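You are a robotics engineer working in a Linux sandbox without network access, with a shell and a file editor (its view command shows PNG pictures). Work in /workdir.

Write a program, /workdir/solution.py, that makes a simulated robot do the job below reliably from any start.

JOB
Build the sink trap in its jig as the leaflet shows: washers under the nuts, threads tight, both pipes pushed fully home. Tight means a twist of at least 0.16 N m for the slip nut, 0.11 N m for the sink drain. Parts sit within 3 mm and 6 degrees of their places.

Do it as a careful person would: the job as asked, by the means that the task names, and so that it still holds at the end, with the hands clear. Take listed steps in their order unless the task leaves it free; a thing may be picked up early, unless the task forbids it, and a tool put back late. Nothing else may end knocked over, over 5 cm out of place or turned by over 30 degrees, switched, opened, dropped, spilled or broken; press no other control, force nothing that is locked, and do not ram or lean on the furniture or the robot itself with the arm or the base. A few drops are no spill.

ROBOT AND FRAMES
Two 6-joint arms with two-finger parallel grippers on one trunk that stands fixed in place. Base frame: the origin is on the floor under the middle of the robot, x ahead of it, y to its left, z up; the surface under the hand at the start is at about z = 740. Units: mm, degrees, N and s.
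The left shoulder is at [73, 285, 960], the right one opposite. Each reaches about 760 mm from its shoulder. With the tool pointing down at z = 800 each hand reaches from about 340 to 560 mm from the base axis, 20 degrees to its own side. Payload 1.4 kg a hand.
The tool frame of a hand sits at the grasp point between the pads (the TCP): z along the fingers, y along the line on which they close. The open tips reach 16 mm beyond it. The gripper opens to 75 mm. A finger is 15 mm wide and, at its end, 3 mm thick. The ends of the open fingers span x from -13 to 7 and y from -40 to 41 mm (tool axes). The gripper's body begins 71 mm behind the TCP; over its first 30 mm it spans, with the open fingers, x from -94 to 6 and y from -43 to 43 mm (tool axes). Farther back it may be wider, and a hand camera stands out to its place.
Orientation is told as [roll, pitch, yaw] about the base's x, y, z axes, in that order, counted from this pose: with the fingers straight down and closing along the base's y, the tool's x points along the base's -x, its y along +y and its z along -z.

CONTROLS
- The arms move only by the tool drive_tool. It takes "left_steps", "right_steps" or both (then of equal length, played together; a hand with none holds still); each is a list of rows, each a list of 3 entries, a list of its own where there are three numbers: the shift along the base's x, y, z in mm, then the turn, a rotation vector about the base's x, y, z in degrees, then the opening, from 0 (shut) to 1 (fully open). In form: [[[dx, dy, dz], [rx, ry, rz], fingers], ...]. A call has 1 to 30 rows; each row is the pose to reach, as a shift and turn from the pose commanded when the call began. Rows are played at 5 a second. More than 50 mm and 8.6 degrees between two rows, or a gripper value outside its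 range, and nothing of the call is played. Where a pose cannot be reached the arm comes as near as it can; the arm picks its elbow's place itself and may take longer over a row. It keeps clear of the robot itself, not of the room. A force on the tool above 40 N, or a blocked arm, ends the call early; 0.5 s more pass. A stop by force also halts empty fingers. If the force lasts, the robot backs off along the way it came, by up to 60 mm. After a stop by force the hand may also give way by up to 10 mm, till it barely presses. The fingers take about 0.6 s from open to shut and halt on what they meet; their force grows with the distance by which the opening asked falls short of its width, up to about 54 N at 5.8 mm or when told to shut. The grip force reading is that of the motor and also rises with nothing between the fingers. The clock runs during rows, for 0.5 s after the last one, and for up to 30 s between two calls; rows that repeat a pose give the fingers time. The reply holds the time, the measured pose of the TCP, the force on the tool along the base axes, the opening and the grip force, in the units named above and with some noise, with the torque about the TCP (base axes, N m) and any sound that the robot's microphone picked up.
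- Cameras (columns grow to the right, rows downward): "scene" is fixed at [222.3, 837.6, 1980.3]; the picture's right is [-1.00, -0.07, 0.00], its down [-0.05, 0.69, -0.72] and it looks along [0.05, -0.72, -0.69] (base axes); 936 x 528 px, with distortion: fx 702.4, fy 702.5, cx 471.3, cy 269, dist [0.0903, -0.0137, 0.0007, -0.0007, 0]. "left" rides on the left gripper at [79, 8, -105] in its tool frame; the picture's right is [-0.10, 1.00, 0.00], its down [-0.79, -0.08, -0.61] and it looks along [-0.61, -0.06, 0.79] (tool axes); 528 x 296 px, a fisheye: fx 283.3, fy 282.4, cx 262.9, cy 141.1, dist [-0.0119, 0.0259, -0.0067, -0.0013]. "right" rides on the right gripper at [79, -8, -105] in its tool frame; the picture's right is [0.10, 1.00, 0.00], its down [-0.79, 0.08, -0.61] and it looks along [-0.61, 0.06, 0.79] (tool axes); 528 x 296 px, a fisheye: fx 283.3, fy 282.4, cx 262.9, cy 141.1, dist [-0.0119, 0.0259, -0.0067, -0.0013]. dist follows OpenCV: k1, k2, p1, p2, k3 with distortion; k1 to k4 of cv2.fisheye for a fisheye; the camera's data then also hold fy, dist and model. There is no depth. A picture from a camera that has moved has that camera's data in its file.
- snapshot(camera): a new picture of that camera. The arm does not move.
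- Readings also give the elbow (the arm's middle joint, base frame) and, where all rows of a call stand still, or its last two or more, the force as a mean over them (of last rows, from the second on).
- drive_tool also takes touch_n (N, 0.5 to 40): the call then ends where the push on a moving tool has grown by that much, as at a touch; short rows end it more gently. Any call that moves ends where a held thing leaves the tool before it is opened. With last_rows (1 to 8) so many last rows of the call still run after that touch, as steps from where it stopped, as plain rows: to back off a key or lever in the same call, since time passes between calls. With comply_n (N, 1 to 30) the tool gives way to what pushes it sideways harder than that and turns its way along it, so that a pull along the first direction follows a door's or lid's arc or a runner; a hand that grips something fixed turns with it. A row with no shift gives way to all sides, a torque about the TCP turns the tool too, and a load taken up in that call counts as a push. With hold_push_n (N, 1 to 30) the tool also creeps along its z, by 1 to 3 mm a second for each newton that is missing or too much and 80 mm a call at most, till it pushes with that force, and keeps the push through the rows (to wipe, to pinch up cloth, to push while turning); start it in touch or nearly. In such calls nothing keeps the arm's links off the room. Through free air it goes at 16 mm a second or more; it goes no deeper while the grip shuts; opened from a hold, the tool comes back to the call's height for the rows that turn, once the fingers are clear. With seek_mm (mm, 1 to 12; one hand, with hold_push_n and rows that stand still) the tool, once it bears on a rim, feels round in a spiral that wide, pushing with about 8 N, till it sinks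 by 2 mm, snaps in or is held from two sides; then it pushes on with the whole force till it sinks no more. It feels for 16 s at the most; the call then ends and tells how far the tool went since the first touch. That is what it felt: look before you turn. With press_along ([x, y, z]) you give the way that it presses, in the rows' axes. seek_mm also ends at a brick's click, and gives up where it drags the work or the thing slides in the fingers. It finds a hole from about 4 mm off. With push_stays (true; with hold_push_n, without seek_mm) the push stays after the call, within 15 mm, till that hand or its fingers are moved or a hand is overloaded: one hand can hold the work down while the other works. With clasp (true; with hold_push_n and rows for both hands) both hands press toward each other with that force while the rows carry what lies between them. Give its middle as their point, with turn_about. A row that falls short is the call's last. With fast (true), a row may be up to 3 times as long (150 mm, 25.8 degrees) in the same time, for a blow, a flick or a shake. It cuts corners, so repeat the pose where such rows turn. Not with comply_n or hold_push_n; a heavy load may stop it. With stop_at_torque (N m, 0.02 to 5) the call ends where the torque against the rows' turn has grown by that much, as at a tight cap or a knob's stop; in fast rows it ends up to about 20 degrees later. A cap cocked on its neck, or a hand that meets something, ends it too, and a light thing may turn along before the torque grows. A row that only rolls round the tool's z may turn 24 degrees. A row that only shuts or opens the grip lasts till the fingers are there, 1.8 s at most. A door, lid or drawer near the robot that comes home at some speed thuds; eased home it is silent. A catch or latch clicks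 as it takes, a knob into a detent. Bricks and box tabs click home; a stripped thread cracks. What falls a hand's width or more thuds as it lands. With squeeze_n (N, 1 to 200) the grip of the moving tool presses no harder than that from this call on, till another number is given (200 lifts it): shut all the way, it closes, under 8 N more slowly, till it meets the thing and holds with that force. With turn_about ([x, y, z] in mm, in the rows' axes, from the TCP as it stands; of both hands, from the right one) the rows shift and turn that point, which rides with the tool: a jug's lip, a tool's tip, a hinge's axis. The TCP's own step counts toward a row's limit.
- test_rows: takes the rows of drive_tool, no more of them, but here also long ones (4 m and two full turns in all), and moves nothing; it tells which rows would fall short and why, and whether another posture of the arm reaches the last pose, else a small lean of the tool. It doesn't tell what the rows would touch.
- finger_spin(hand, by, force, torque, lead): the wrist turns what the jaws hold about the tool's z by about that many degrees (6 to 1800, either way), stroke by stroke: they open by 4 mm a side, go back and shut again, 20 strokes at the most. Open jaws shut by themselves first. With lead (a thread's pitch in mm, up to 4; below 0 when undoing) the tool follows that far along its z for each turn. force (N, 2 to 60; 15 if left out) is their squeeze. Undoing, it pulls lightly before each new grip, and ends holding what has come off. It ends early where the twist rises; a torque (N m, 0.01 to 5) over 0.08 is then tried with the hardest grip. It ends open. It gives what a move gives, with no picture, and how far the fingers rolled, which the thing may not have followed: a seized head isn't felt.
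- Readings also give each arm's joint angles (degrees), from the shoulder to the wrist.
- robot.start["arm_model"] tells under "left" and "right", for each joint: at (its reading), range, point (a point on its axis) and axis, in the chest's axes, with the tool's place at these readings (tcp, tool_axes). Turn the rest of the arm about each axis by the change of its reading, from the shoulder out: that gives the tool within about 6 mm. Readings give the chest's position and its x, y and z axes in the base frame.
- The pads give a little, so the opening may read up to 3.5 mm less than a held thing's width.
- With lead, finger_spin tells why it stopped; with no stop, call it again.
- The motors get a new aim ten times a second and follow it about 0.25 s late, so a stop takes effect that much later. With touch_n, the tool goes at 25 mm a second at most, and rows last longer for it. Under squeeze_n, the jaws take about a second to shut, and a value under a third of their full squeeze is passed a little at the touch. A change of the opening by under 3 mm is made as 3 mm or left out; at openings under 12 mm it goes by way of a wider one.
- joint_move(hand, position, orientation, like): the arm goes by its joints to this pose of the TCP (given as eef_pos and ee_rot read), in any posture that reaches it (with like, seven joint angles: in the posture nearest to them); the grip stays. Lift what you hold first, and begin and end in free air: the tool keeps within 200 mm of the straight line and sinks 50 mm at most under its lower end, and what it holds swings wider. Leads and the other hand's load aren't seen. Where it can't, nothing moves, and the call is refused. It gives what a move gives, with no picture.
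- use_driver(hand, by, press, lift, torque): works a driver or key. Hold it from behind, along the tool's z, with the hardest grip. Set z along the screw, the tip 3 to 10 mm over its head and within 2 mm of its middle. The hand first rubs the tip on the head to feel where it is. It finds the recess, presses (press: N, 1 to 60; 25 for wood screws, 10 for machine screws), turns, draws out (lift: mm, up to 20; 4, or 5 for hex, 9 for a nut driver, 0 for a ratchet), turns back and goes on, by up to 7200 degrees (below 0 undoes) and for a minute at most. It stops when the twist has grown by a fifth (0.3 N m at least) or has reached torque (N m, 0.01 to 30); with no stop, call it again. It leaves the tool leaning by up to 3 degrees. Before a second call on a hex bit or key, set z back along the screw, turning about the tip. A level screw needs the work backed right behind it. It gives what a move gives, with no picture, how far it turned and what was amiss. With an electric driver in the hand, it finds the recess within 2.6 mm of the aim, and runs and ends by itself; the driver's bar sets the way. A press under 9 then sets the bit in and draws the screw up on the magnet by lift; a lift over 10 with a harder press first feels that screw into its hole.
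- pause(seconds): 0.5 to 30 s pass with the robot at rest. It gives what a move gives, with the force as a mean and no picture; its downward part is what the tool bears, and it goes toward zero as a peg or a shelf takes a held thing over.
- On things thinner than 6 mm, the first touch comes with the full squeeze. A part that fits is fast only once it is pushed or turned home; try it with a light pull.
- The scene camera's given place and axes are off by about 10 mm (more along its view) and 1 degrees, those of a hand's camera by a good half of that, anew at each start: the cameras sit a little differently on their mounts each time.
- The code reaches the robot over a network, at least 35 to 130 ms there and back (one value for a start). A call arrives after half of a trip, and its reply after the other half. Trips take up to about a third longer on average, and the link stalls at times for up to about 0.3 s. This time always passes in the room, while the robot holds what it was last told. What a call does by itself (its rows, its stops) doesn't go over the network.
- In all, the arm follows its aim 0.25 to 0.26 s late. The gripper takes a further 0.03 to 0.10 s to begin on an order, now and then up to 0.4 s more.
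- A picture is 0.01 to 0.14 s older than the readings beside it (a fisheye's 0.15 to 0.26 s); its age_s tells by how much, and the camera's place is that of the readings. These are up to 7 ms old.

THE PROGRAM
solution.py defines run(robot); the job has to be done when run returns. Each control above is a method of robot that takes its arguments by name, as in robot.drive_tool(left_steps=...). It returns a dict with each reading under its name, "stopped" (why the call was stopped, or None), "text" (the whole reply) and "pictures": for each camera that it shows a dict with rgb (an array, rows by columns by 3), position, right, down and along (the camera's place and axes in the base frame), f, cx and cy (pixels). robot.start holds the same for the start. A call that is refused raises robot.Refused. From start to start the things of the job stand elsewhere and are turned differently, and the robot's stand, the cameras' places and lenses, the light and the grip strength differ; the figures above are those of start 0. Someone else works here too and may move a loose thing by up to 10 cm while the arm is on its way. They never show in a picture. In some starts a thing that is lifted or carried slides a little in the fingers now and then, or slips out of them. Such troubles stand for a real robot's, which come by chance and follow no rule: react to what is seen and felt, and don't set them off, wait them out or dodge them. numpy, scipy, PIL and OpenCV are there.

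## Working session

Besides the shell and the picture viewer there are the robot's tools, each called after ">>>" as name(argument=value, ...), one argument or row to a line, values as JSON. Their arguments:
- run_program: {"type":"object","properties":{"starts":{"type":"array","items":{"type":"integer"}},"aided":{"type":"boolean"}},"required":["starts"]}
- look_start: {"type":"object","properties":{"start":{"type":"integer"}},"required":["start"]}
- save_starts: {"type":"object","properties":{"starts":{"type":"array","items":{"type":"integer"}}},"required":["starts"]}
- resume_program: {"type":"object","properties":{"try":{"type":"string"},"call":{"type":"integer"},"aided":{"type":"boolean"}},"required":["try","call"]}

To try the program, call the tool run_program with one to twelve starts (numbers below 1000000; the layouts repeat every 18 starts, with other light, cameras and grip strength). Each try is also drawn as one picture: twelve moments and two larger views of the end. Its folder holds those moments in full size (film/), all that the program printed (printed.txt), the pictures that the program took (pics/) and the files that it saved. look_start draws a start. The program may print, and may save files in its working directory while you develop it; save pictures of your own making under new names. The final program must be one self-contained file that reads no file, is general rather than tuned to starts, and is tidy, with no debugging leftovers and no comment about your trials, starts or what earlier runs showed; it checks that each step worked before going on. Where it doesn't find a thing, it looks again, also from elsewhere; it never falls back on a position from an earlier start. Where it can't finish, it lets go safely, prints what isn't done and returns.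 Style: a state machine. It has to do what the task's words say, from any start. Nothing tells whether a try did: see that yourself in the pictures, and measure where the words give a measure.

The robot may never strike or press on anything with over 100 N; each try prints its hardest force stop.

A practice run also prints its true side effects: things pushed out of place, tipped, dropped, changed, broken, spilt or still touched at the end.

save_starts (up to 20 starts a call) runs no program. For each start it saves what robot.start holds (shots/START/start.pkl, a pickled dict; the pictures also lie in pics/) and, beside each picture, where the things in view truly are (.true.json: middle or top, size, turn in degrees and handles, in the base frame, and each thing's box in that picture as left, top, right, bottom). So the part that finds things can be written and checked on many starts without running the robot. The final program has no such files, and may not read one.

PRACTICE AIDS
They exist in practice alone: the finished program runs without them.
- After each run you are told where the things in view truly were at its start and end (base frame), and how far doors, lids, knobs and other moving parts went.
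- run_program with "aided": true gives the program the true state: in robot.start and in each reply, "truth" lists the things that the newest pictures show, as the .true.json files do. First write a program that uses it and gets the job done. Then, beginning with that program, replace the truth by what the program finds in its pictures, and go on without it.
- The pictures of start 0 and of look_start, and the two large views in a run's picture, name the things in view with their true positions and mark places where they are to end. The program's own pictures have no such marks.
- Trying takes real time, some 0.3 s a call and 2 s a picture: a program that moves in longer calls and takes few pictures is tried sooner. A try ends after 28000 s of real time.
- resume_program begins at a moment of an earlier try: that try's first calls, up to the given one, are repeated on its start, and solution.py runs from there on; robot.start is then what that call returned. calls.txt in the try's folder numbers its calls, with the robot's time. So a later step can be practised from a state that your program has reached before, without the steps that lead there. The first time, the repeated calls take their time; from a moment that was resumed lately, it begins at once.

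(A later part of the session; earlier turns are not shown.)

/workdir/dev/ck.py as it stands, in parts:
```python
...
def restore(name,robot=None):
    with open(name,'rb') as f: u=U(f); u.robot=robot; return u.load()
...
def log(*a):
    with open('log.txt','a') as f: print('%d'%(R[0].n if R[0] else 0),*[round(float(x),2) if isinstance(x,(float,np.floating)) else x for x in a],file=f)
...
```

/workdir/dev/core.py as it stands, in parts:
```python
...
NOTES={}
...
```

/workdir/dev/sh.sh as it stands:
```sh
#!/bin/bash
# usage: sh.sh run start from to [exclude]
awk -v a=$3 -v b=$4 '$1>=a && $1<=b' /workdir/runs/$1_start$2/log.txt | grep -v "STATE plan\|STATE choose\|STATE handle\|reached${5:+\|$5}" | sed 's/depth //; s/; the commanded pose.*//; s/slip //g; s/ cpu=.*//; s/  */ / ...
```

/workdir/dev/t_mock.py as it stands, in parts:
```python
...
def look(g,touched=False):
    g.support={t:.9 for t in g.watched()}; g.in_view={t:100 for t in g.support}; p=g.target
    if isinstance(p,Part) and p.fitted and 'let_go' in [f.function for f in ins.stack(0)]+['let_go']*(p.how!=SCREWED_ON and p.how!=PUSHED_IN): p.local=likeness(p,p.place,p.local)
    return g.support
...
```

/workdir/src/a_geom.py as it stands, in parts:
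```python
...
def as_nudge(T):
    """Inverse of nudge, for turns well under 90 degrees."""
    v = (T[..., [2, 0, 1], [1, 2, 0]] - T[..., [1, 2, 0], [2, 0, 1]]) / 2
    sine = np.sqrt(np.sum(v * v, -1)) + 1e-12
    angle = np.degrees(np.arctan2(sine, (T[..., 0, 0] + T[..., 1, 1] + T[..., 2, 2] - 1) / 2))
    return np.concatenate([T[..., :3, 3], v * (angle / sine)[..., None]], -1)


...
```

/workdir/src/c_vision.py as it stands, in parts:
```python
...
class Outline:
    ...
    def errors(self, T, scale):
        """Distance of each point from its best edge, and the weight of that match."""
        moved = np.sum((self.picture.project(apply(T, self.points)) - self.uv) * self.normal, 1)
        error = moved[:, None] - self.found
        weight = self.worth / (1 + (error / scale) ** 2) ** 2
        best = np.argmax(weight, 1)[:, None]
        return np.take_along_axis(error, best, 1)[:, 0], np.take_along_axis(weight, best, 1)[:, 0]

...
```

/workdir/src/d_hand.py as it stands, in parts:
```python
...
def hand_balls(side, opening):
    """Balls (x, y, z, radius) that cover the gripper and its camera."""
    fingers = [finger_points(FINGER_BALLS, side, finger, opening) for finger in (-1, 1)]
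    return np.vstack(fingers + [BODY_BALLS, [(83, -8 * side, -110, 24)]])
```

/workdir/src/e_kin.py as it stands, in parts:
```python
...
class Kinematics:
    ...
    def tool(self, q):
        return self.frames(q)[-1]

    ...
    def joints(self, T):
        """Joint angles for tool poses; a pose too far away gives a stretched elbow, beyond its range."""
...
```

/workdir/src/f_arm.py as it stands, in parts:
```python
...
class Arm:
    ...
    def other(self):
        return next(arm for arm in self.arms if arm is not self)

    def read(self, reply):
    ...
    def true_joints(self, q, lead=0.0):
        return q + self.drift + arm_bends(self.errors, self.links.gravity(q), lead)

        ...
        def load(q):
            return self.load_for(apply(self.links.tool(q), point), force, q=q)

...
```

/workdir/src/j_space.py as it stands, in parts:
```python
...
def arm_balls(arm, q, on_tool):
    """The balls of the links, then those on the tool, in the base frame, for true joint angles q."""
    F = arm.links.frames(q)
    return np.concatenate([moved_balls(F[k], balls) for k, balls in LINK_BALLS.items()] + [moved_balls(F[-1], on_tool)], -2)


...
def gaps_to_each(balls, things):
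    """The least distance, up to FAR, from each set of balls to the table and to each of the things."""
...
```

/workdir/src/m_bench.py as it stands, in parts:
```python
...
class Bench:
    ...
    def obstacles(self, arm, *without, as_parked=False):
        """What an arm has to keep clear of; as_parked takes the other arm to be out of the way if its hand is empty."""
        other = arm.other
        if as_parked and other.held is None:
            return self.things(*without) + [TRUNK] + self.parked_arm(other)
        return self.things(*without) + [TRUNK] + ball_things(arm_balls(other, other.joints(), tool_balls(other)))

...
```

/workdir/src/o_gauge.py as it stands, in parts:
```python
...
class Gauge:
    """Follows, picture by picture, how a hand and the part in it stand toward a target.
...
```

View /workdir/dev/v.png

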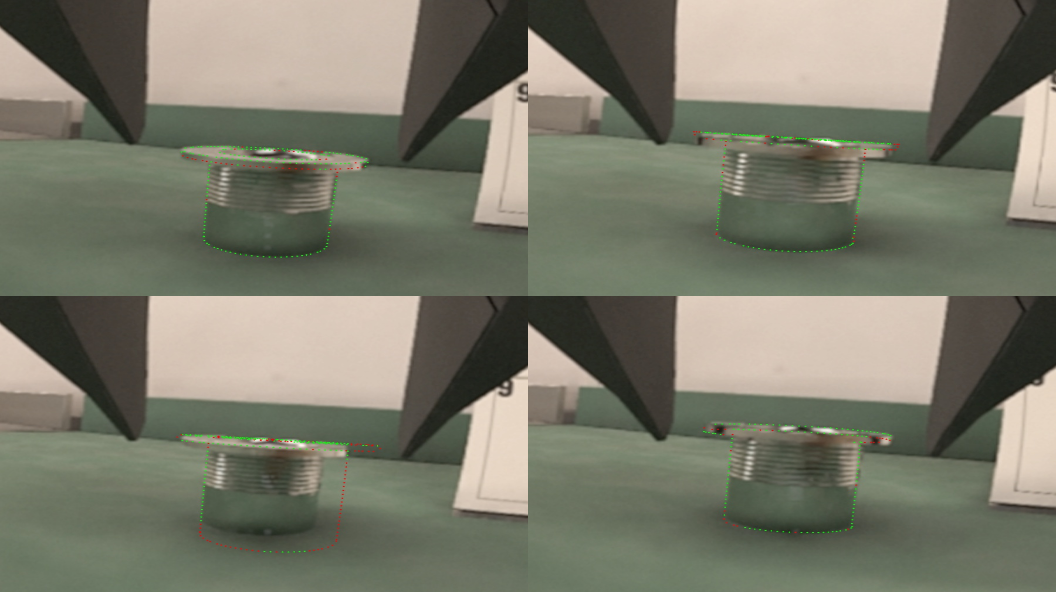

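```bash
cd /workdir/dev; ls ../runs/066_start46 | grep -v "^ck_" ; ls ../runs/066_start46/ck_11[0-4]* ../runs/066_start46/ck_1099*; cat > t1.py <<'E'
from ck import *
np.set_printoptions(suppress=True,precision=1,linewidth=200)
job,st=restore('/workdir/runs/066_start46/ck_1099_handle.pkl'); b=job.bench; a=job.move.arm
things=b.obstacles(a)
print('goal q',a.links.joints(job.move.tool), job.move.tool[:3,3], 'err',a.errors[:6])
for n in (1103,1105,1109,1118,1130,1135,1141):
    pic,poses=pickle.load(open(f'/workdir/runs/066_start46/g/{n}.pkl','rb'))
    q=a.true_joints(pic.q,pic.lead); g=gaps_to_each(arm_balls(a,q,hand_balls(a.side,75)),things)
    print(n,'q',pic.q,'lead',pic.lead,'tcp',a.links.tool(q)[:3,3],{t:round(v) for t,v in zip(['table']+[t.name for t in things],g) if v<30})
E
python t1.py
```

```text
calls.txt
film
film.png
g
lag.txt
log.txt
pics
printed.txt
solution.py
../runs/066_start46/ck_1099_choose.pkl
../runs/066_start46/ck_1099_handle.pkl
../runs/066_start46/ck_1099_plan.pkl
../runs/066_start46/ck_1119_recover.pkl
../runs/066_start46/ck_1121_handle.pkl
../runs/066_start46/ck_1121_plan.pkl
../runs/066_start46/ck_1123_recover.pkl
../runs/066_start46/ck_1125_handle.pkl
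../runs/066_start46/ck_1125_plan.pkl
../runs/066_start46/ck_1141_recover.pkl
../runs/066_start46/ck_1143_make_room.pkl
../runs/066_start46/ck_1143_plan.pkl
../runs/066_start46/ck_1143_recover.pkl
../runs/066_start46/ck_1145_plan.pkl
../runs/066_start46/ck_1145_search.pkl
goal q [24.8 80.  33.8 13.7 92.6  2. ] [690.6 -15.  780.9] err [ 1.4  0.8 -1.7 -5.2 -0.1  1.8]
1103 q [23.6 62.7 62.1  8.4 92.9  0.3] lead [-0.2  1.3  0.6  0.7  0.4  0.3] tcp [658.9 -26.4 810.1] {'jig': 23, 'sink drain': 25}
1105 q [23.5 70.4 50.3 12.9 92.4  0.4] lead [-0.3  1.6 -1.2  1.2 -0.3  0.2] tcp [675.  -18.7 792.9] {'table': 30, 'jig': 25, 'sink drain': 8}
1109 q [23.6 76.8 39.1 17.6 93.3  0.4] lead [-0.1  0.3 -1.1  0.4 -0.2 -0.1] tcp [687.3 -15.2 783.7] {'table': 21, 'jig': 19, 'sink drain': 8, 'trunk': 30}
1118 q [23.6 82.4 27.2 25.2 93.   0.3] lead [-0.   3.1 -5.2  2.9 -0.  -0.1] tcp [691.5 -13.7 784. ] {'table': 24, 'jig': 22, 'sink drain': 8, 'trunk': 22}
1130 q [25.1 63.6 64.4  2.1 98.3  3.2] lead [-0.4  1.5 -1.2 -0.7 -0.6 -0.5] tcp [661.1 -20.2 802.3] {'sink drain': 18}
1135 q [24.7 75.6 40.3 17.8 97.9  4. ] lead [-0.1 -0.4  0.8 -0.7 -0.1 -0.1] tcp [683.6 -13.3 788.8] {'table': 26, 'sink drain': 5}
1141 q [24.6 83.7 25.5 25.3 97.7  3.4] lead [-0.  -0.4  0.2 -0.3 -0.  -0. ] tcp [691.  -11.8 777.9] {'table': 17, 'jig': 26, 'sink drain': 6, 'trunk': 20}
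```

```bash
cd /workdir/runs/066_start46; sed -n '1103,1123p' calls.txt | tr '\n' ';'; echo; ls pics | wc -l; ls pics | sed -n '1,3p;600,603p'; python - <<'E'
import json,glob,numpy as np
for f in sorted(glob.glob('pics/*.json')):
    d=json.load(open(f))
    if 'position' in d and abs(d['position'][0]-555)<40 and d['position'][2]<850 and abs(d['position'][1]+70)<60: print(f,np.round(d['position']),d.get('age_s'))
E
```

```text
1103 1920.1 s snapshot;1104 1922.3 s drive_tool;1105 1922.4 s snapshot;1106 1924.7 s drive_tool;1107 1925.6 s drive_tool;1108 1926.7 s drive_tool;1109 1926.7 s snapshot;1110 1928.6 s drive_tool;1111 1931.4 s drive_tool;1112 1932.3 s drive_tool;1113 1933.3 s drive_tool;1114 1934.3 s drive_tool;1115 1935.3 s drive_tool;1116 1936.2 s drive_tool;1117 1937.3 s drive_tool;1118 1937.4 s snapshot;1119 1939.8 s drive_tool;1120 1940.8 s drive_tool;1121 1943.0 s drive_tool;1122 1944.9 s drive_tool;1123 1947.5 s drive_tool;
856
000_left.json
000_left.png
000_right.json
399_right.png
403_left.json
403_left.png
405_left.json
pics/1167_right.json [ 525. -107.  809.] 0.242
pics/1169_right.json [ 543. -100.  793.] 0.245
pics/1173_right.json [555. -94. 786.] 0.241
pics/1182_right.json [561. -92. 790.] 0.22
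pics/1194_right.json [525. -92. 793.] 0.217
pics/1200_right.json [548. -82. 791.] 0.247
pics/1206_right.json [556. -81. 783.] 0.249
pics/1288_right.json [ 532. -103.  816.] 0.22
pics/1290_right.json [ 541. -101.  792.] 0.236
pics/1293_right.json [554. -96. 789.] 0.245
pics/1302_right.json [558. -95. 782.] 0.246
pics/1307_right.json [ 530. -119.  792.] 0.234
pics/1380_right.json [ 526. -111.  808.] 0.238
pics/1382_right.json [ 544. -102.  793.] 0.224
pics/1389_right.json [559. -98. 788.] 0.242
pics/1397_right.json [ 530. -110.  789.] 0.235
pics/1399_right.json [ 539. -107.  778.] 0.235
pics/1401_right.json [560. -96. 768.] 0.227
pics/1410_right.json [561. -98. 765.] 0.22
pics/1421_right.json [ 560. -100.  789.] 0.236
```

```bash
cd /workdir/runs/066_start46; python -c "
import cv2,numpy as np
ims=[cv2.imread(f'pics/{n}_right.png') for n in (1173,1182,1200,1206)]
cv2.imwrite('/workdir/dev/v.png',np.vstack([np.hstack(ims[:2]),np.hstack(ims[2:])]))"
```

```text
(no output)
```

View /workdir/dev/v.png

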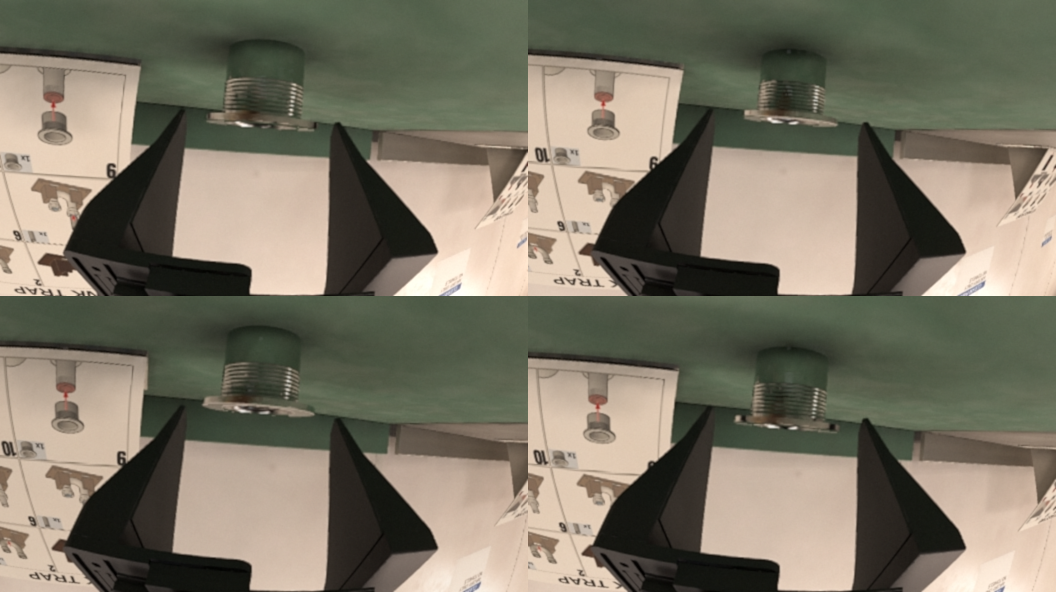

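```bash
cd /workdir/dev; grep -h "PLAN sink drain\|closed\|TROUBLE\|reached" ../runs/066_start46/log.txt | awk '$1>=1099 && $1<1400' | cut -c1-170; ls -d ../runs/*_start10 ../runs/*_start28; for r in ../runs/06*_start10 ../runs/06*_start28; do grep -h "PLAN sink drain" $r/log.txt | head -3| cut -c1-170; done; echo; grep -h "PLAN" ../runs/06[56]_*/log.txt | grep -o "PLAN [a-z ]* pick . z-*[0-9]* t[0-9]* j3=[34][0-9] " | sort | uniq -c
```

```text
1099 PLAN sink drain pick r z38 t52 j3=33 o17 | place r z38 t53 j3=108 o17
1119 TROUBLE the right arm cannot reach that far
1121 PLAN sink drain pick r z38 t55 j3=35 o17 | place r z38 t61 j3=117 o17
1123 TROUBLE the right arm was stopped on its way
1125 PLAN sink drain pick r z38 t55 j3=35 o17 | place r z38 t61 j3=117 o17
1141 TROUBLE the right arm cannot reach that far
1143 PLAN sink drain None
1143 TROUBLE the sink drain is not where it should be
1216 PLAN sink drain pick r z38 t52 j3=32 o17 | place r z38 t53 j3=108 o17
1236 TROUBLE the right arm cannot reach that far
1238 PLAN sink drain pick r z39 t57 j3=27 o17 | place r z39 t61 j3=118 o17
1241 TROUBLE the sink drain is not where it should be
1307 PLAN sink drain pick r z38 t52 j3=35 o17 | place r z38 t53 j3=108 o17
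1322 TROUBLE the right arm cannot reach that far
1324 PLAN sink drain pick r z38 t57 j3=44 o17 | place r z38 t61 j3=117 o17
1350   reached 1.23 [-0.2 -0.  -1.2  0.9 -1.9 -0.2]
1351   closed 56.0 58 58.1
1353 PLAN sink drain place r z38 t57 j3=112 o17
../runs/012_start10
../runs/038_start10
../runs/063_start28
../runs/065_start28
123 PLAN sink drain None

      1 PLAN sink drain pick r z38 t52 j3=32 
      1 PLAN sink drain pick r z38 t52 j3=33 
      1 PLAN sink drain pick r z38 t52 j3=35 
      2 PLAN sink drain pick r z38 t55 j3=35 
      1 PLAN sink drain pick r z38 t57 j3=44 
      1 PLAN slip nut pick l z15 t44 j3=45 
      1 PLAN slip nut pick l z25 t54 j3=32 
      1 PLAN slip nut pick r z15 t44 j3=30 
      1 PLAN slip nut pick r z15 t44 j3=38 
      1 PLAN slip nut pick r z15 t44 j3=43 
      1 PLAN slip nut pick r z16 t37 j3=38 
      2 PLAN strainer pick l z31 t52 j3=30 
      1 PLAN strainer pick r z32 t37 j3=44 
      1 PLAN tailpiece pick r z38 t36 j3=46 
      1 PLAN tailpiece pick r z55 t14 j3=41 
      1 PLAN trap bend pick l z116 t41 j3=48 
      1 PLAN trap bend pick l z116 t41 j3=49 
      1 PLAN trap bend pick l z117 t44 j3=48 
      1 PLAN wall flange pick l z14 t43 j3=47 grep: ../runs/06*_start10/log.txt: No such file or directory
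```

```bash
cd /workdir/dev; W=120 bash sh.sh 066 46 695 800 "#gauge\|advance" | head -60
```

```text
696 look -43.5 side 1.9 tilt 14.7 F [ 2. 2. -1.] roll 4.4
701 look -41.6 side 0.6 tilt 14.6 F [ 2. 0. -1.] roll 4.8
704 look -32.9 side 1.6 tilt 14.1 F [-1. 0. -1.] roll 4.6
705 shaken 0
706 look -31.4 side 8.7 tilt 10.3 F [-4. -0. 4.] roll 0.8
707 shaken 1
708 look -33.6 side 7.0 tilt 9.7 F [-2. -1. 5.] roll 0.1
709 shaken 2
710 look -32.6 side 9.7 tilt 10.2 F [ 0. -0. 3.] roll 0.3
711 shaken 3
712 look -32.9 side 8.6 tilt 9.9 F [-1. -1. 6.] roll -0.2
713 shaken 4
714 look -32.8 side 8.8 tilt 10.0 F [-0. -2. 7.] roll -0.2
715 STOPPED drive_tool stopped in row 29 (right hand): the arm was blocked
715 TROUBLE the hand was stopped while fitting the tailpiece
715 STATE recover tailpiece t=1288
719 PLAN tailpiece place r z66 t60 j3=119 o22
719 STATE bring tailpiece t=1293
723 look -52.8 side 1.6 tilt 0.6 F [1. 0. 2.] roll -0.2
723 STATE insert tailpiece t=1299
731 look -48.7 side 1.1 tilt 8.9 F [-0. -1. -1.] roll -0.3
734 look -42.1 side 1.2 tilt 8.7 F [-1. 0. -1.] roll -0.3
737 look -32.7 side 5.8 tilt 6.4 F [-0. 0. -1.] roll -3.5
738 shaken 0
739 look -29.5 side 6.1 tilt 5.9 F [-0. -0. 3.] roll -3.3
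740 shaken 0
741 look -28.6 side 16.2 tilt 3.0 F [-2. 1. 2.] roll -3.8
742 shaken 1
743 look -29.1 side 14.0 tilt 3.6 F [0. 2. 4.] roll -4.0
744 shaken 2
745 look -29.0 side 12.8 tilt 4.2 F [0. 1. 4.] roll -3.7
746 shaken 3
747 look -29.0 side 13.9 tilt 6.9 F [2. 2. 4.] roll -3.6
748 STOPPED drive_tool stopped in row 29 (right hand): the arm was blocked
748 TROUBLE the hand was stopped while fitting the tailpiece
748 STATE recover tailpiece t=1355
752 PLAN tailpiece place r z66 t56 j3=95 o22
752 STATE bring tailpiece t=1361
756 look -51.8 side 2.1 tilt 0.7 F [-4. 1. -2.] roll -3.8
756 STATE insert tailpiece t=1368
760 look -46.3 side 5.0 tilt 9.0 F [-1. -0. -1.] roll -1.5
769 look -41.0 side 2.4 tilt 8.9 F [ 2. -0. -0.] roll -1.3
773 look -42.9 side 1.6 tilt 8.1 F [2. 1. 1.] roll -1.2
778 look -43.7 side 0.8 tilt 7.3 F [0. 0. 0.] roll -1.4
781 look -30.0 side 1.4 tilt 7.1 F [ 1. 0. -0.] roll -2.6
782 shaken 0
783 look -28.8 side 11.4 tilt 3.4 F [-1. 0. 3.] roll -3.0
784 shaken 1
785 look -28.2 side 13.8 tilt 4.2 F [-0. 2. 3.] roll -3.6
787 shaken 2
788 look -29.2 side 16.4 tilt 6.9 F [-1. 1. 3.] roll -3.5
789 shaken 3
790 look -13.0 side 18.6 tilt 9.6 F [ 2. 5. -0.] roll -0.2
791 shaken 0
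792 look -9.2 side 17.5 tilt 4.2 F [3. 4. 1.] roll -0.9
793 shaken 0
794 look 1.1 side 17.3 tilt 2.7 F [ 2. 4. -2.] roll -0.2
795 look -0.7 side 17.0 tilt 1.9 F [ 2. 4. -2.] roll -2.2
796 STATE push_home tailpiece t=1433
796 grasp 323.67 right 30.7 32 0
```

```bash
cd /workdir/dev; python -c "
import cv2,numpy as np
ims=[cv2.imread(f'/workdir/runs/066_start46/g/{n}.jpg') for n in (704,706,737,741,790,794)]
ims=[cv2.resize(i,(420,322)) for i in ims]
cv2.imwrite('v.png',np.vstack([np.hstack(ims[:3]),np.hstack(ims[3:])]))"; W=230 bash sh.sh 066 46 700 800 | grep "^70[46] #g\|^73[79] #g\|^741 #g\|^79[04] #g"
```

```text
704 #gauge r jig 0.00/0 bend 0.00/0 washer 0.00/2 washer 0.00/0 nut 0.58/64 nut 0.00/0 tailpiece 0.54/132 drift [-0. 0. -0. -0.1 -0. 0. ] tailpiece [ 0.2 0.1 -0.3 -0. 0.5 -0.3] bend [-0. -0. 0. 0.4 -0.2 0. ]
706 #gauge r jig 0.00/0 bend 0.00/0 washer 0.00/6 washer 0.00/0 nut 0.35/63 nut 0.00/0 tailpiece 0.53/130 drift [-0.3 -0.2 -0.1 -0. 0.7 -0.5] tailpiece [-0.1 0.1 -0.3 -0.2 0.2 0.1] bend [-0.2 -0. -0.1 0.2 -3.8 0. ]
737 #gauge r jig 0.00/0 bend 0.00/0 washer 0.75/8 washer 0.00/0 nut 0.62/85 nut 0.00/0 tailpiece 0.56/126 drift [-0.1 0.2 -0.1 -0.5 0.1 0.1] tailpiece [-0.3 0. 0.3 -0.1 0.2 0.1] bend [-0. -0.2 0.1 0.6 -3.2 0.2]
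739 #gauge r jig 0.00/0 bend 0.00/0 washer 0.00/3 washer 0.00/0 nut 0.53/88 nut 0.00/0 tailpiece 0.52/121 drift [-0. 0.1 0. 0.1 0. -0. ] tailpiece [-0.2 0. 0.2 -0.1 -0.6 0. ] bend [-0. -0. 0. 0.5 0.2 0. ]
741 #gauge r jig 0.00/0 bend 0.00/0 washer 0.00/8 washer 0.00/0 nut 0.57/89 nut 0.00/0 tailpiece 0.48/130 drift [ 0. 0.2 0. -0.1 -0.2 0.2] tailpiece [-0.2 0. 0.2 -0. -0.4 -0.1] bend [ 0.1 -0.1 0. 0.6 -0.5 0.1]
790 #gauge r jig 0.00/0 bend 0.00/0 washer 0.00/12 washer 0.00/0 nut 0.84/140 nut 0.00/0 tailpiece 0.50/102 drift [-0. -0.1 -0.1 0.1 0.2 0. ] tailpiece [ 0.5 -0.2 -0.8 0.4 2.3 -0.2] bend [-0. -0. -0. 0.8 3.3 -0. ]
794 #gauge r jig 0.00/0 bend 0.86/22 washer 0.00/0 washer 0.00/0 nut 0.69/158 nut 0.00/0 tailpiece 0.33/80 drift [-0. -0.1 0.1 0.3 -0.2 0.1] tailpiece [-0.2 -0.1 0.1 0.2 0.2 0.1] bend [-0.1 0.2 -0. 0.1 0.7 -0.2]
```

View /workdir/dev/v.png

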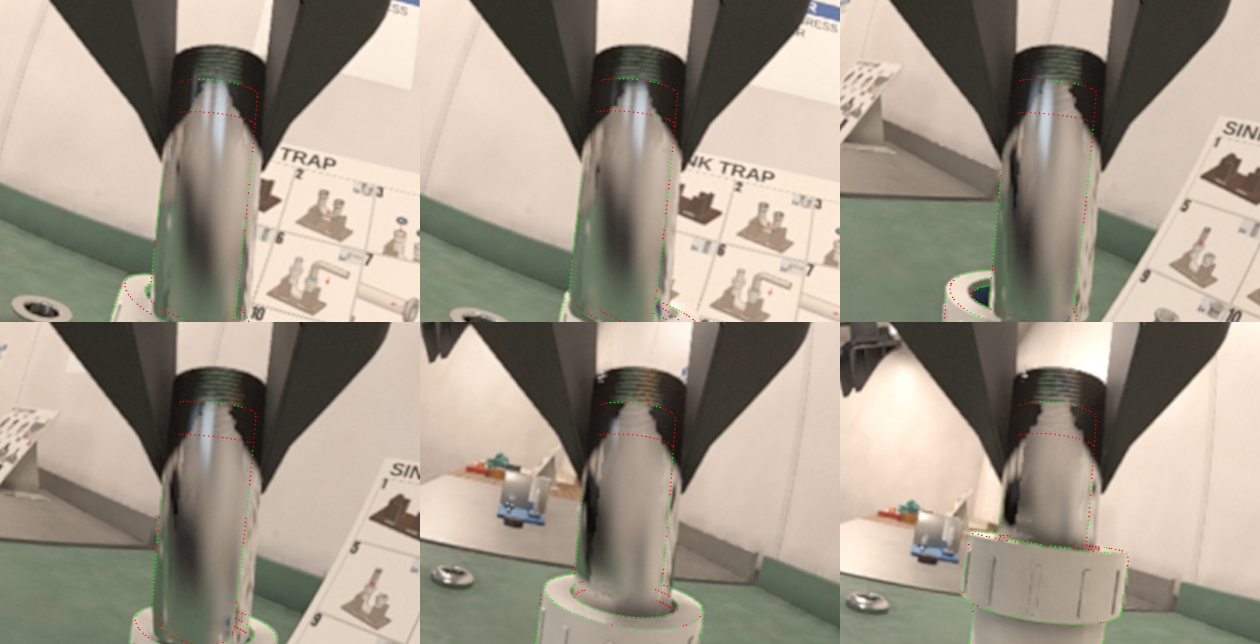

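```bash
cd /workdir/dev; grep -n "PLAN tailpiece" ../runs/066_start46/log.txt | head -8 | cut -c1-200; W=200 bash sh.sh 066 46 640 696 "advance" | sed 's/jig.*nut [0-9./]* tail/.. tail/' | cut -c1-190| tail -32
```

```text
8:126 PLAN tailpiece pick r z38 t36 j3=46 o8 | put r z38 t7 j3=110 o22
18:157 PLAN tailpiece put r z39 t6 j3=111 o22
318:655 PLAN tailpiece pick r z55 t22 j3=86 o22 | place r z55 t68 j3=130 o22
328:683 PLAN tailpiece place r z66 t62 j3=126 o22
362:719 PLAN tailpiece place r z66 t60 j3=119 o22
395:752 PLAN tailpiece place r z66 t56 j3=95 o22
643 #gauge r jig 0.94/379 bend 0.92/73 washer 0.22/18 washer 0.61/59 nut 0.88/78 nut 0.82/240 drift [ 0. 0. -0. 0.1 0. 0. ] nut [-0.1 0. -0.6 -0. 0. -0. ] bend [ 0.1 -0. 0.1 -0.6 -0.4 -0.3]
645 stroke -20.0 -0.14 twist 0.43 w 51.0
649 #gauge r jig 0.90/315 bend 0.94/147 washer 0.00/2 washer 0.47/53 nut 0.79/67 nut 0.80/202 drift [-0. 0. -0.2 0.1 -0.1 -0.2] nut [-0. -0. -0.1 -0. 0.3 0. ] bend [ 0.1 -0.3 0.2 0.6 -0.4 -0
649 STATE examine nut t=1167
649 EXAMINED nut 0.1 0.0 0.3 bend [-3.5 -0.2 0.5 0.6 4.1 -0.8] nut 510 -268 858 y111 t4
649 STATE look_for_thread tailpiece t=1167
652 thread 0.61 1.42
655 thread 0.73 2.75
655 PLAN tailpiece pick r z55 t22 j3=86 o22 | place r z55 t68 j3=130 o22
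659 spotted tailpiece 0.56 [ 3. -5. 0.7 0.6 -0.6 -1.6]
661 #gauge r tailpiece 0.73/160 drift [-0. -0.9 -0.2 2. 0.1 -0. ] tailpiece [ 0.3 2.3 -3.1 -0.8 0.8 0.2]
663 #gauge r tailpiece 0.63/190 drift [-0. -0.1 -0. -0.2 0. 0. ] tailpiece [ 2.4 3.5 -0.1 -1.5 1.6 1.1]
672 #gauge r tailpiece 0.73/162 drift [-0. -0.2 -0.3 -1. 0. -0. ] tailpiece [-6.1 -5.3 0. -2.1 2.1 -0.4]
681 closed 30.8 32 56.9
683 #gauge r tailpiece 0.61/127 drift [0. 0. 0. 0. 0. 0.] tailpiece [ -2.6 0.6 1.7 -1.5 -10.3 1.3]
683 PLAN tailpiece place r z66 t62 j3=126 o22
683 STATE bring tailpiece t=1217
683 path right 3 22.0 0.1
687 #gauge r .. tailpiece 0.49/129 drift [-0. -0. -0. -0. -0. -0.] tailpiece [ 0.2 0.2 -0.2 -0.4 -0.6 0.1] bend [-0. -0. -0. -0. -
687 look -54.7 side 2.4 tilt 0.9 F [0. 0. 1.] roll 4.1
687 STATE insert tailpiece t=1228
696 #gauge r .. tailpiece 0.65/137 drift [-0.1 0. -0. -0.1 0.3 -0.2] tailpiece [ 0.2 0.3 -0.4 -0.3 0.1 -0.6] bend [-0.1 -0.1 0. 0
696 look -43.5 side 1.9 tilt 14.7 F [ 2. 2. -1.] roll 4.4
```

```bash
cd /workdir/dev; python -c "
import cv2,numpy as np
ims=[cv2.imread(f'/workdir/runs/066_start46/g/{n}.jpg') for n in (659,661,663,672,683,687)]
ims=[cv2.resize(i,(420,322)) for i in ims]
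cv2.imwrite('v.png',np.vstack([np.hstack(ims[:3]),np.hstack(ims[3:])]))"; cat ../src/c_vision.py | sed -n 95,266p; grep -n "TAILPIECE\|^DRAIN\|^STRAINER\|^WASHER\|^GASKET" -A2 ../src/g_models.py | head -40
```

```text
def plane_grid(xs, ys, z):
    x, y = np.meshgrid(xs, ys)
    return np.stack([x, y, np.full(x.shape, float(z))], -1)


def sample(image, uv):
    uv = uv.astype(np.float32)
    return cv2.remap(image, uv[..., 0], uv[..., 1], cv2.INTER_LINEAR, borderMode=cv2.BORDER_REPLICATE)


class Outline:
    """The visible edges of a shape in one picture, to be matched with the picture's edges."""
    FAINT, CLEAR = 0.012, 0.05

    def __init__(self, picture, shape, T, others=(), spacing=3.0, mask=True):
        """T is the shape's pose in the camera's frame; others are (shape, pose in that frame)."""
        self.picture, self.hue = picture, shape.hue
        eye = inv(T)[:3, 3]
        P, along = shape.edges(eye, spacing * norm(eye - shape.middle) / picture.focal[0])
        uv = picture.project(apply(T, P))
        inside = np.all((uv > 2) & (uv < [picture.width - 3, picture.height - 3]), 1)
        self.masked = mask
        length = np.linalg.norm(np.cross(along, unit(eye - P)), axis=1)
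        evenly = np.diff(np.floor(np.cumsum(np.minimum(1.2 * length, 1))), prepend=0) > 0
        keep = (picture.shows(uv) if mask else inside) & (length > 0.2) & evenly
        P, along = P[keep], along[keep]
        keep = ~shape.hides(P, eye)
        P, along = P[keep], along[keep]
        for other, U in others:
            keep = ~other.hides(apply(inv(U) @ T, P), inv(U)[:3, 3])
            P, along = P[keep], along[keep]
        self.points, self.along, self.count = P, along, len(P)

    def projected(self, T):
        uv = self.picture.project(apply(T, self.points))
        d = unit(self.picture.project(apply(T, self.points + 0.1 * self.along)) - uv)
        return uv, np.stack([d[:, 1], -d[:, 0]], 1)

    def match_at(self, T, offsets):
        """Mean edge match (0 to 1) of the outline when shifted by each of the pixel offsets."""
        uv, normal = self.projected(T)
        every = max(1, self.count // 150)
        uv, normal = uv[::every, None] + offsets, normal[::every]
        strength, level = self.picture.edge_strength(uv, normal)
        match = np.clip((strength / level - 0.5 * self.FAINT) / self.CLEAR, 0, 1) ** 0.7
        return (np.where(self.picture.shows(uv), match, 0.15) if self.masked else match).mean(0)

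    def search(self, T, doubt, chance):
        """The nudge of the shape, within about the covariance `doubt`, that best lays the outline on edges."""
        picture, every = self.picture, max(1, self.count // 80)
        P, normal = self.points[::every], self.projected(T)[1][::every]
        ridges = picture.ridges() * (1.0 if self.hue is None else picture.close_to(self.hue))
        direction = np.round(np.degrees(np.arctan2(normal[:, 1], normal[:, 0])) / 22.5).astype(int) % 8
        motions = np.array([np.tile(e, (len(P), 1)) for e in np.eye(3)] + [np.radians(np.cross(e, P)) for e in np.eye(3)]) @ T[:3, :3].T
        X, prior = apply(T, P), np.linalg.inv(doubt)
        J = np.sum((picture.project(X + 0.01 * motions) - picture.project(X)) * normal, -1) * 100
        nudges = chance.multivariate_normal(np.zeros(6), 2 * doubt, 4000)
        for blur in (3.0, 1.6, 1.0, 0.6, 0.0):
            u, v = np.moveaxis(np.round(picture.project(X + np.tensordot(nudges, motions, 1))).astype(int), -1, 0)
            match = ridges[direction, v.clip(0, picture.height - 1), u.clip(0, picture.width - 1)].mean(1)
            best = nudges[np.argsort(0.005 * np.sum(nudges @ prior * nudges, 1) - match)[:int(10 + 30 * blur)]]
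            if blur:
                scatter = np.linalg.inv((2 + 4 / blur) * prior + 3 * J @ J.T / (len(P) * blur ** 2))
                nudges = np.vstack([best, chance.choice(best, 1200) + chance.multivariate_normal(np.zeros(6), scatter, 1200)])
        return best[0]

    def seek(self, T, reach):
        """Find up to three picture edges near each outline point."""
        self.uv, self.normal = self.projected(T)
        steps = np.arange(-reach - 0.5, reach + 0.75, 0.5)
        spots = self.uv[:, None] + self.normal[:, None] * steps[:, None]
        side = np.stack([-self.normal[:, 1], self.normal[:, 0]], 1)[:, None]
        s, level = self.picture.edge_strength(spots, self.normal)
        s = (s + sum(self.picture.edge_strength(spots + k * side, self.normal)[0] for k in (-1.2, 1.2))) / 3
        a, b, c = s[:, :-2], s[:, 1:-1], s[:, 2:]
        peak = np.where((b > a) & (b >= c), b / level[:, 1:-1], 0)
        if self.masked:
            peak *= self.picture.shows(spots[:, 1:-1])
        if self.hue is not None:
            peak *= sample(self.picture.close_to(self.hue), spots[:, 1:-1])
        place = steps[1:-1] + 0.25 * (c - a) / np.maximum(2 * b - a - c, 1e-6)
        best = np.argsort(-peak, 1)[:, :3]
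        peak, self.found = np.take_along_axis(peak, best, 1), np.take_along_axis(place, best, 1)
        self.worth = np.clip((peak - self.FAINT) / self.CLEAR, 0, 1) ** 0.7 * (0.4 + 0.6 * peak / (peak[:, :1] + 1e-9))

    def errors(self, T, scale):
        """Distance of each point from its best edge, and the weight of that match."""
        moved = np.sum((self.picture.project(apply(T, self.points)) - self.uv) * self.normal, 1)
        error = moved[:, None] - self.found
        weight = self.worth / (1 + (error / scale) ** 2) ** 2
        best = np.argmax(weight, 1)[:, None]
        return np.take_along_axis(error, best, 1)[:, 0], np.take_along_axis(weight, best, 1)[:, 0]

    def equations(self, T, scale):
        """Normal equations for a nudge of the shape in its own frame."""
        error, weight = self.errors(T, scale)
        X = apply(T, self.points)
        uv = self.picture.project(X)
        slope = np.stack([np.sum((self.picture.project(X + 0.01 * e) - uv) * self.normal, 1) for e in np.eye(3)], 1)
        slope = 100 * slope @ T[:3, :3]
        J = np.hstack([slope, np.radians(np.cross(self.points, slope))])
        weight = weight / (1.3 * max(scale, 1.0)) ** 2
        return J.T @ (J * weight[:, None]), J.T @ (error * weight)

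    def support(self, T):
        """Share of the outline that lies on picture edges."""
        if self.count < 8:
            return 0.0
        self.seek(T, 2)
        error, weight = self.errors(T, 1.5)
        return float(np.mean((np.abs(error) < 1.2) & (weight > 0.1)))


def linearised(poses_of, x):
    """The poses for the numbers x, and how each pose is nudged by each number."""
    poses = np.array(poses_of(x))
    return poses, np.stack([1e3 * as_nudge(inv(poses) @ np.array(poses_of(x + 1e-3 * e))) for e in np.eye(len(x))], -1)


def sought(poses_of, outlines, doubt, x, chance):
    """Numbers near x, within the covariance `doubt`, found by a wide search for each outline that is not None."""
    change = np.zeros(len(x))
    for outline, T, chain in zip(outlines, *linearised(poses_of, x)):
        if outline is not None and outline.count >= 20:
            own = chain @ doubt @ chain.T + 1e-4 * np.eye(6)
            change += doubt @ chain.T @ np.linalg.solve(own, outline.search(T, own, chance) - chain @ change)
    return x + change


def fit(poses_of, outlines, spread, stages, x=None):
    """Find the numbers x, expected within `spread` of zero, for which poses_of(x) lays the outlines on the edges.

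    Returns x and its information matrix.
    """
    prior = np.diag(1.0 / np.square(spread)) if np.ndim(spread) == 1 else spread
    x = np.zeros(len(prior)) if x is None else np.array(x, float)
    H = prior
    for reach in stages:
        poses, chains = linearised(poses_of, x)
        used = [i for i, outline in enumerate(outlines) if outline.count >= 8]
        for i in used:
            outlines[i].seek(poses[i], reach)
        for scale in (0.7 * reach, 0.5 * reach, 0.4 * reach):
            H, g = prior.copy(), prior @ x
            for i in used:
                A, b = outlines[i].equations(poses[i], scale)
                H += chains[i].T @ A @ chains[i]
                g += chains[i].T @ b
            x = x - np.linalg.solve(H, g)
            poses = poses_of(x)
    return x, H


def pixel_offsets(radius, step):
    line = np.arange(-int(radius / step), int(radius / step) + 1) * step
    offsets = np.stack(np.meshgrid(line, line), -1).reshape(-1, 2).astype(float)
    return offsets[np.hypot(*offsets.T) <= radius + 1e-6]


def slid(outline, T, radius, count=1):
    """The best poses, best first, that result from sliding the outline over the picture by up to `radius` pixels."""
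    offsets = pixel_offsets(radius, 1.5)
    match = outline.match_at(T, offsets) * (1 - 0.2 * (np.hypot(*offsets.T) / radius) ** 2)
    middle = outline.picture.project(apply(T, outline.points.mean(0)))
    poses = []
    for _ in range(count):
        best = offsets[np.argmax(match)]
        match[np.hypot(*(offsets - best).T) < 5] = -1
        poses.append(swing(*outline.picture.rays(np.array([middle, middle + best]))) @ T)
    return poses
52:TAILPIECE = turned_shape([(14, 0), (16, 0), (16, 73.5), (16, 85), (14, 85)], [0, 1, 2, 3, 4])
53-NUT = turned_shape([(22, 0), (25.5, 0), (25.5, 18), (24.5, 20), (16.85, 20), (16.85, 16.6), (22, 16.6)], [0, 1, 3, 4, 5])
54:DRAIN = turned_shape([(16.5, 0), (20, 0), (20, 37), (29, 37), (29, 39), (18, 39), (16.5, 36.5)], [0, 1, 3, 4, 5])
55-FLANGE = turned_shape([(17.6, 0), (29, 0), (29, 8.8), (25.5, 13), (21.5, 16), (17.6, 16)], [0, 1, 2, 5])
56:WASHER = turned_shape([(16.5, 0), (18.1, 0), (19, 9.8), (16.5, 9.8)], [0, 1, 2, 3], BLUE)
57:GASKET = turned_shape([(10.6, 0), (13, 0), (13, 7.3), (16, 7.3), (16, 9.8), (10.6, 9.8)], [0, 1, 3, 4, 5], RED)
58:STRAINER = turned_shape([(0, 0), (16.5, 0), (16.5, 12), (21, 12), (21, 13.5), (3, 13.5), (3, 21), (6.3, 21), (6.3, 31.5),
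59-                         (4.3, 33.5), (0, 33.5)], [1, 4, 7, 9])
60-BOARD = Shape([Box((-110, -67.5, 0), (110, 67.5, 14)), Lines(*[rectangle(-110, 110, -67.5, 67.5, z) for z in (0, 14)])],
```

View /workdir/dev/v.png

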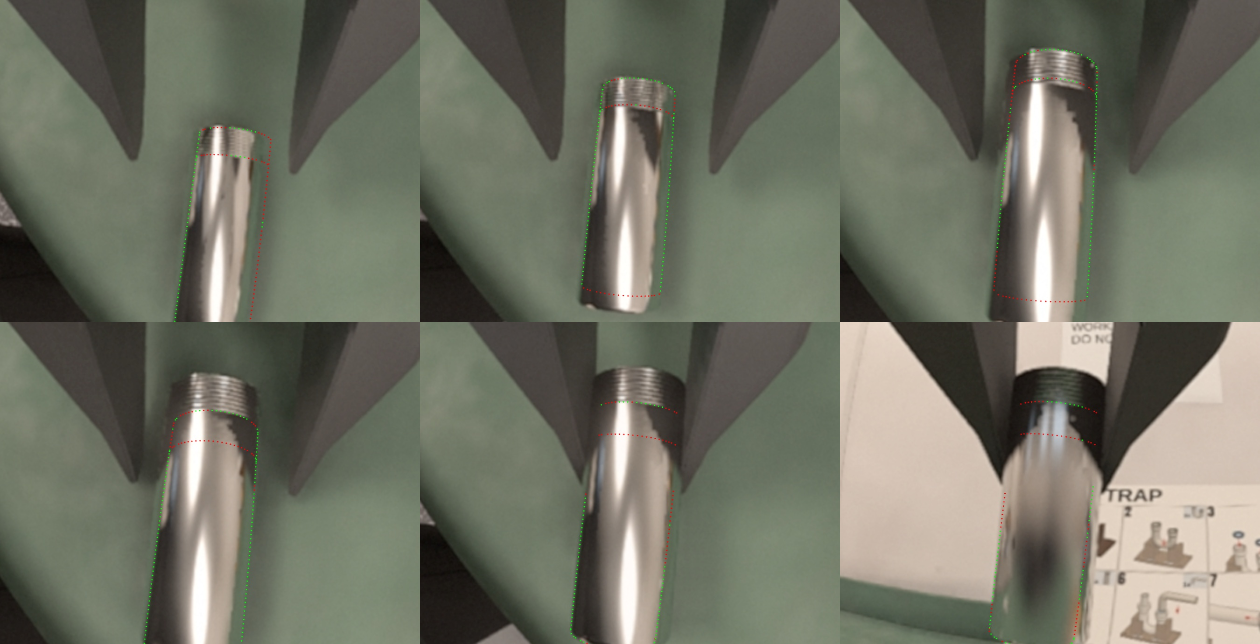

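```bash
cd /workdir/dev; cat > t_hold.py <<'E'
from ck import *
import re
np.set_printoptions(suppress=True,precision=1,linewidth=200)
NOTES.clear()
def cases(runs):
    for d in sorted(sum([glob.glob('/workdir/runs/%s'%r) for r in runs],[])):
        L=open(d+'/log.txt').read().split('\n'); cks=sorted((int(f.split('ck_')[1].split('_')[0]),f) for f in glob.glob(d+'/ck_*_handle.pkl'))
        closed=False
        for l in L:
            if '  closed' in l: closed=True
            m=re.match(r'(\d+) #gauge (.) (\w+) ([\d.]+)/(\d+) drift \[[-0. ]*\] \w+ \[',l)
            if m and closed:
                closed=False; n=int(m[1]); yield d,n,m[2],m[3],float(m[4]),int(m[5]),[f for k,f in cks if k<n][-1]
def setup(d,n,side,ck):
    job,_=restore(ck); b=job.bench; a=b.arms[side=='r']; pic,poses=pickle.load(open(f'{d}/g/{n}.pkl','rb')); pic.arm=a
    a.held=job.part; a.hold=a.seat@poses[0][1]; a.q=pic.q; a.command=pic.q+pic.lead; a.opening=pic.opening; a.other.held=None; b.look=lambda arm:pic
    return job,b,a
if __name__=='__main__':
  st=collections.defaultdict(list)
  for d,n,side,name,s,count,ck in cases(sys.argv[1:]):
    st[name].append(s)
    if s<0.75:
        job,b,a=setup(d,n,side,ck); h=a.hold; out=[]
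        for doubt in (SLID,SLID,2*SLID):
            a.hold=h; g=Gauge(b,a,in_hand=doubt); t=g.look()[a.held]; out.append((t,g.in_view.get(a.held),as_nudge(a.hold@inv(h))))
        t,c,x=max(out,key=lambda o:o[0]); print(d[-11:],n,name,s,count,'->',[round(o[0],2) for o in out],c,x,flush=True)
  for k,v in st.items(): print(k,len(v),np.percentile(v,[0,10,25,50,90]).round(2).tolist())
E
time python t_hold.py '066_*' '065_*' 2>&1 | tail -70
```

```text
065_start29 317 washer 0.66 194 -> [0.66, 0.66, 0.65] 193 [-0.   0.1  0.   0.2  0.  -0.1]
065_start30 802 flange 0.64 258 -> [0.69, 0.69, 0.7] 264 [-0.3  0.5  1.8  2.9  1.   1.4]
065_start30 818 flange 0.72 172 -> [0.92, 0.92, 0.92] 174 [-0.9  0.1  1.1  0.1 -0.2 -0.1]
065_start31 203 washer 0.65 178 -> [0.64, 0.64, 0.64] 176 [-0.3  0.2  0.7  0.3 -0.2 -0.5]
065_start31 278 washer 0.73 194 -> [0.73, 0.73, 0.73] 194 [-0.   0.   0.   0.1 -0.  -0. ]
065_start31 821 flange 0.6 209 -> [0.82, 0.82, 0.82] 216 [ 1.2  0.1 -0.   0.4 -1.2 -0. ]
065_start31 838 flange 0.64 214 -> [0.91, 0.91, 0.91] 216 [-2.5  0.1  3.4 -0.  -0.5  0.1]
065_start31 1035 flange 0.71 167 -> [0.81, 0.81, 0.82] 169 [ 0.4  0.3 -0.5 -0.3 -0.1 -0.2]
065_start31 1281 drain 0.72 183 -> [0.72, 0.72, 0.73] 164 [ 0.3  0.1 -0.9  0.  -0.5 -0.1]
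065_start35 875 flange 0.66 160 -> [0.84, 0.84, 0.83] 161 [ 0.  -0.3 -0.   0.8  0.4 -0.1]
065_start35 878 flange 0.68 137 -> [0.94, 0.94, 0.93] 138 [ 0.2 -0.1 -0.5  0.1  0.6  0.1]
065_start35 901 flange 0.62 208 -> [0.92, 0.92, 0.93] 200 [ 1.4  0.2 -3.3  0.7  3.2 -0.3]
065_start35 921 flange 0.69 179 -> [0.96, 0.96, 0.96] 179 [ 0.7 -0.3 -0.9  0.   0.2  0.5]
065_start36 695 arm 0.7 127 -> [0.76, 0.73, 0.77] 127 [-0.8 -1.1  1.  -1.6  0.5  0.2]
065_start36 789 flange 0.69 134 -> [0.9, 0.9, 0.9] 135 [ 0.3 -0.  -0.5  0.1  0.6 -0.1]
065_start37 136 bend 0.74 338 -> [0.75, 0.75, 0.75] 338 [-0.  -0.   0.1  0.1 -0.  -0.1]
065_start37 781 flange 0.64 204 -> [0.86, 0.86, 0.89] 207 [ 0.1 -0.5  0.1 -2.7  1.1 -2.6]
065_start37 801 flange 0.64 189 -> [0.95, 0.95, 0.95] 188 [ 0.7  0.1 -0.7  0.2  0.3 -0.2]
065_start37 944 drain 0.74 228 -> [0.74, 0.74, 0.74] 227 [-0.2  0.   0.3 -0.1  0.   0.1]
065_start38 221 washer 0.69 152 -> [0.67, 0.67, 0.68] 148 [-0.5  0.   0.9  0.3 -0.2 -0.2]
065_start38 312 washer 0.7 135 -> [0.72, 0.72, 0.71] 134 [ 0.3  0.1 -0.6 -0.1  0.1  0. ]
065_start38 839 flange 0.7 122 -> [0.97, 0.97, 0.97] 122 [ 0.2  0.1 -0.4 -0.   0.6 -0.2]
065_start39 226 washer 0.72 156 -> [0.75, 0.7, 0.72] 153 [-0.   0.1 -0.1  0.3  0.2 -0.3]
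065_start39 985 flange 0.62 188 -> [0.89, 0.89, 0.89] 184 [ 0.5 -0.1 -1.1 -0.4  1.9  0.2]
065_start39 1008 flange 0.64 199 -> [0.96, 0.96, 0.95] 196 [-1.5  0.   1.1  0.1  0.9 -0.1]
065_start39 1106 flange 0.72 170 -> [0.91, 0.91, 0.91] 174 [-1.  -0.2  1.4  0.1 -0.2  0.1]
065_start40 1072 flange 0.58 203 -> [0.86, 0.83, 0.83] 199 [ 0.5  0.1 -1.1  0.2  1.9 -0.1]
065_start40 1103 flange 0.73 225 -> [0.9, 0.9, 0.9] 230 [-1.1  0.  -1.2  0.8  7.1  0.5]
065_start40 1217 flange 0.67 186 -> [0.9, 0.9, 0.89] 190 [ 0.4 -0.1 -0.8  0.1  0.2  0.1]
065_start42 156 bend 0.69 328 -> [0.69, 0.69, 0.74] 330 [-0.   0.3  0.4 -0.  -0.1  0.2]
065_start42 258 washer 0.74 153 -> [0.74, 0.74, 0.74] 155 [-0.1  0.   0.2  0.1 -0.1 -0.1]
065_start42 640 tailpiece 0.74 130 -> [0.74, 0.74, 0.74] 130 [ 0.   0.  -0.1 -0.1 -0.  -0. ]
065_start42 1074 flange 0.66 133 -> [0.93, 0.93, 0.93] 135 [ 0.4  0.  -0.8  0.3  0.6 -0.4]
065_start42 1109 flange 0.72 176 -> [0.92, 0.92, 0.92] 173 [ 0.2 -0.  -0.3 -0.1  0.2  0.1]
065_start44 817 flange 0.56 125 -> [0.85, 0.85, 0.85] 131 [ 3.5  0.1 -2.6 -0.2 -2.6 -0.3]
065_start44 847 flange 0.64 190 -> [0.81, 0.81, 0.81] 198 [ 0.8 -0.2 -1.   0.3  0.4  0.1]
066_start45 514 washer 0.68 169 -> [0.67, 0.67, 0.67] 169 [ 0.   0.1 -0.   0.2 -0.  -0.1]
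066_start45 567 washer 0.72 172 -> [0.71, 0.71, 0.71] 171 [-0.1  0.   0.2  0.1 -0.1 -0. ]
066_start45 1106 flange 0.73 219 -> [0.74, 0.74, 0.74] 218 [ 0.1 -0.  -0.1  0.   0.  -0. ]
066_start46 157 tailpiece 0.7 212 -> [0.69, 0.73, 0.68] 213 [-0.1 -0.  -0.   0.2  0.1 -0.2]
066_start46 324 washer 0.73 169 -> [0.7, 0.7, 0.69] 170 [-0.2 -0.1  0.4 -0.2 -0.1  0.2]
066_start46 683 tailpiece 0.61 127 -> [0.59, 0.59, 0.64] 148 [-6.6  0.9  9.5 -3.5  9.6 -4. ]
066_start46 1353 drain 0.74 154 -> [0.76, 0.76, 0.78] 153 [ 0.2 -0.1 -0.5  0.  -0.4  0.3]
066_start47 325 washer 0.74 164 -> [0.69, 0.69, 0.73] 162 [-0.1  0.1  0.1  0.3 -0.  -0.3]
066_start47 482 washer 0.66 172 -> [0.65, 0.65, 0.65] 171 [-0.3  0.1  0.6  0.1 -0.2 -0.1]
066_start47 891 tailpiece 0.71 174 -> [0.71, 0.71, 0.72] 174 [ 0.   0.1  0.  -0.1 -0.   0.1]
066_start48 257 washer 0.74 160 -> [0.71, 0.71, 0.7] 158 [-0.7  0.1  1.2  0.5 -0.2 -0.5]
066_start49 166 bend 0.72 246 -> [0.74, 0.74, 0.74] 247 [-0.5  0.1  0.7 -0.1  0.2 -0. ]
066_start49 213 washer 0.62 160 -> [0.64, 0.63, 0.64] 160 [-0.5  0.2  1.2  0.3 -0.3 -0.4]
066_start49 297 washer 0.65 168 -> [0.67, 0.67, 0.67] 165 [-0.9  0.2  1.9  0.1 -0.2 -0.1]
066_start50 160 bend 0.74 262 -> [0.74, 0.74, 0.74] 260 [ 0.2 -0.1 -0.3  0.  -0.1  0. ]
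066_start50 263 washer 0.69 171 -> [0.65, 0.65, 0.66] 171 [-0.5 -0.   1.  -0.2 -0.2  0.1]
066_start50 839 flange 0.73 278 -> [0.75, 0.75, 0.74] 278 [ 0.1  0.1 -0.2  0.6  0.1  0.2]
066_start50 1142 drain 0.71 249 -> [0.7, 0.74, 0.71] 252 [ 0.6 -0.3 -1.1  0.2 -0.   0.3]
066_start51 140 strainer 0.74 116 -> [0.78, 0.81, 0.82] 117 [-0.2  0.3  1.9  1.7  5.8  0.8]
066_start51 168 tailpiece 0.57 190 -> [0.62, 0.6, 0.56] 180 [-0.3 -0.4 -2.6  0.7 -4.1  0.7]
066_start51 257 bend 0.73 340 -> [0.73, 0.73, 0.72] 339 [-0.1  0.   0.3 -0.1  0.   0. ]
066_start53 1129 strainer 0.73 114 -> [0.72, 0.72, 0.73] 114 [ 0.1  0.1 -0.3  0.1  0.2 -0.1]
066_start55 262 washer 0.74 152 -> [0.75, 0.75, 0.73] 154 [-0.7  0.   1.4 -0.  -0.3 -0. ]
066_start56 212 washer 0.71 187 -> [0.69, 0.72, 0.71] 186 [-0.1  0.   0.1  0.  -0.  -0. ]
066_start56 892 gasket 0.44 122 -> [0.86, 0.88, 0.88] 128 [ 3.7 -1.5 -1.8 -5.3  1.1  8.7]
bend 51 [0.69, 0.75, 0.78, 0.82, 0.88]
washer 48 [0.62, 0.66, 0.72, 0.76, 0.89]
nut 51 [0.83, 0.88, 0.9, 0.95, 0.98]
tailpiece 32 [0.57, 0.71, 0.76, 0.82, 0.93]
arm 47 [0.7, 0.86, 0.94, 0.97, 1.0]
flange 53 [0.56, 0.64, 0.67, 0.75, 0.93]
gasket 17 [0.44, 0.79, 0.81, 0.85, 0.94]
drain 18 [0.71, 0.73, 0.78, 0.82, 0.88]
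strainer 20 [0.73, 0.75, 0.78, 0.84, 0.9]
real	0m38.726s
user	1m13.111s
sys	0m1.533s
```

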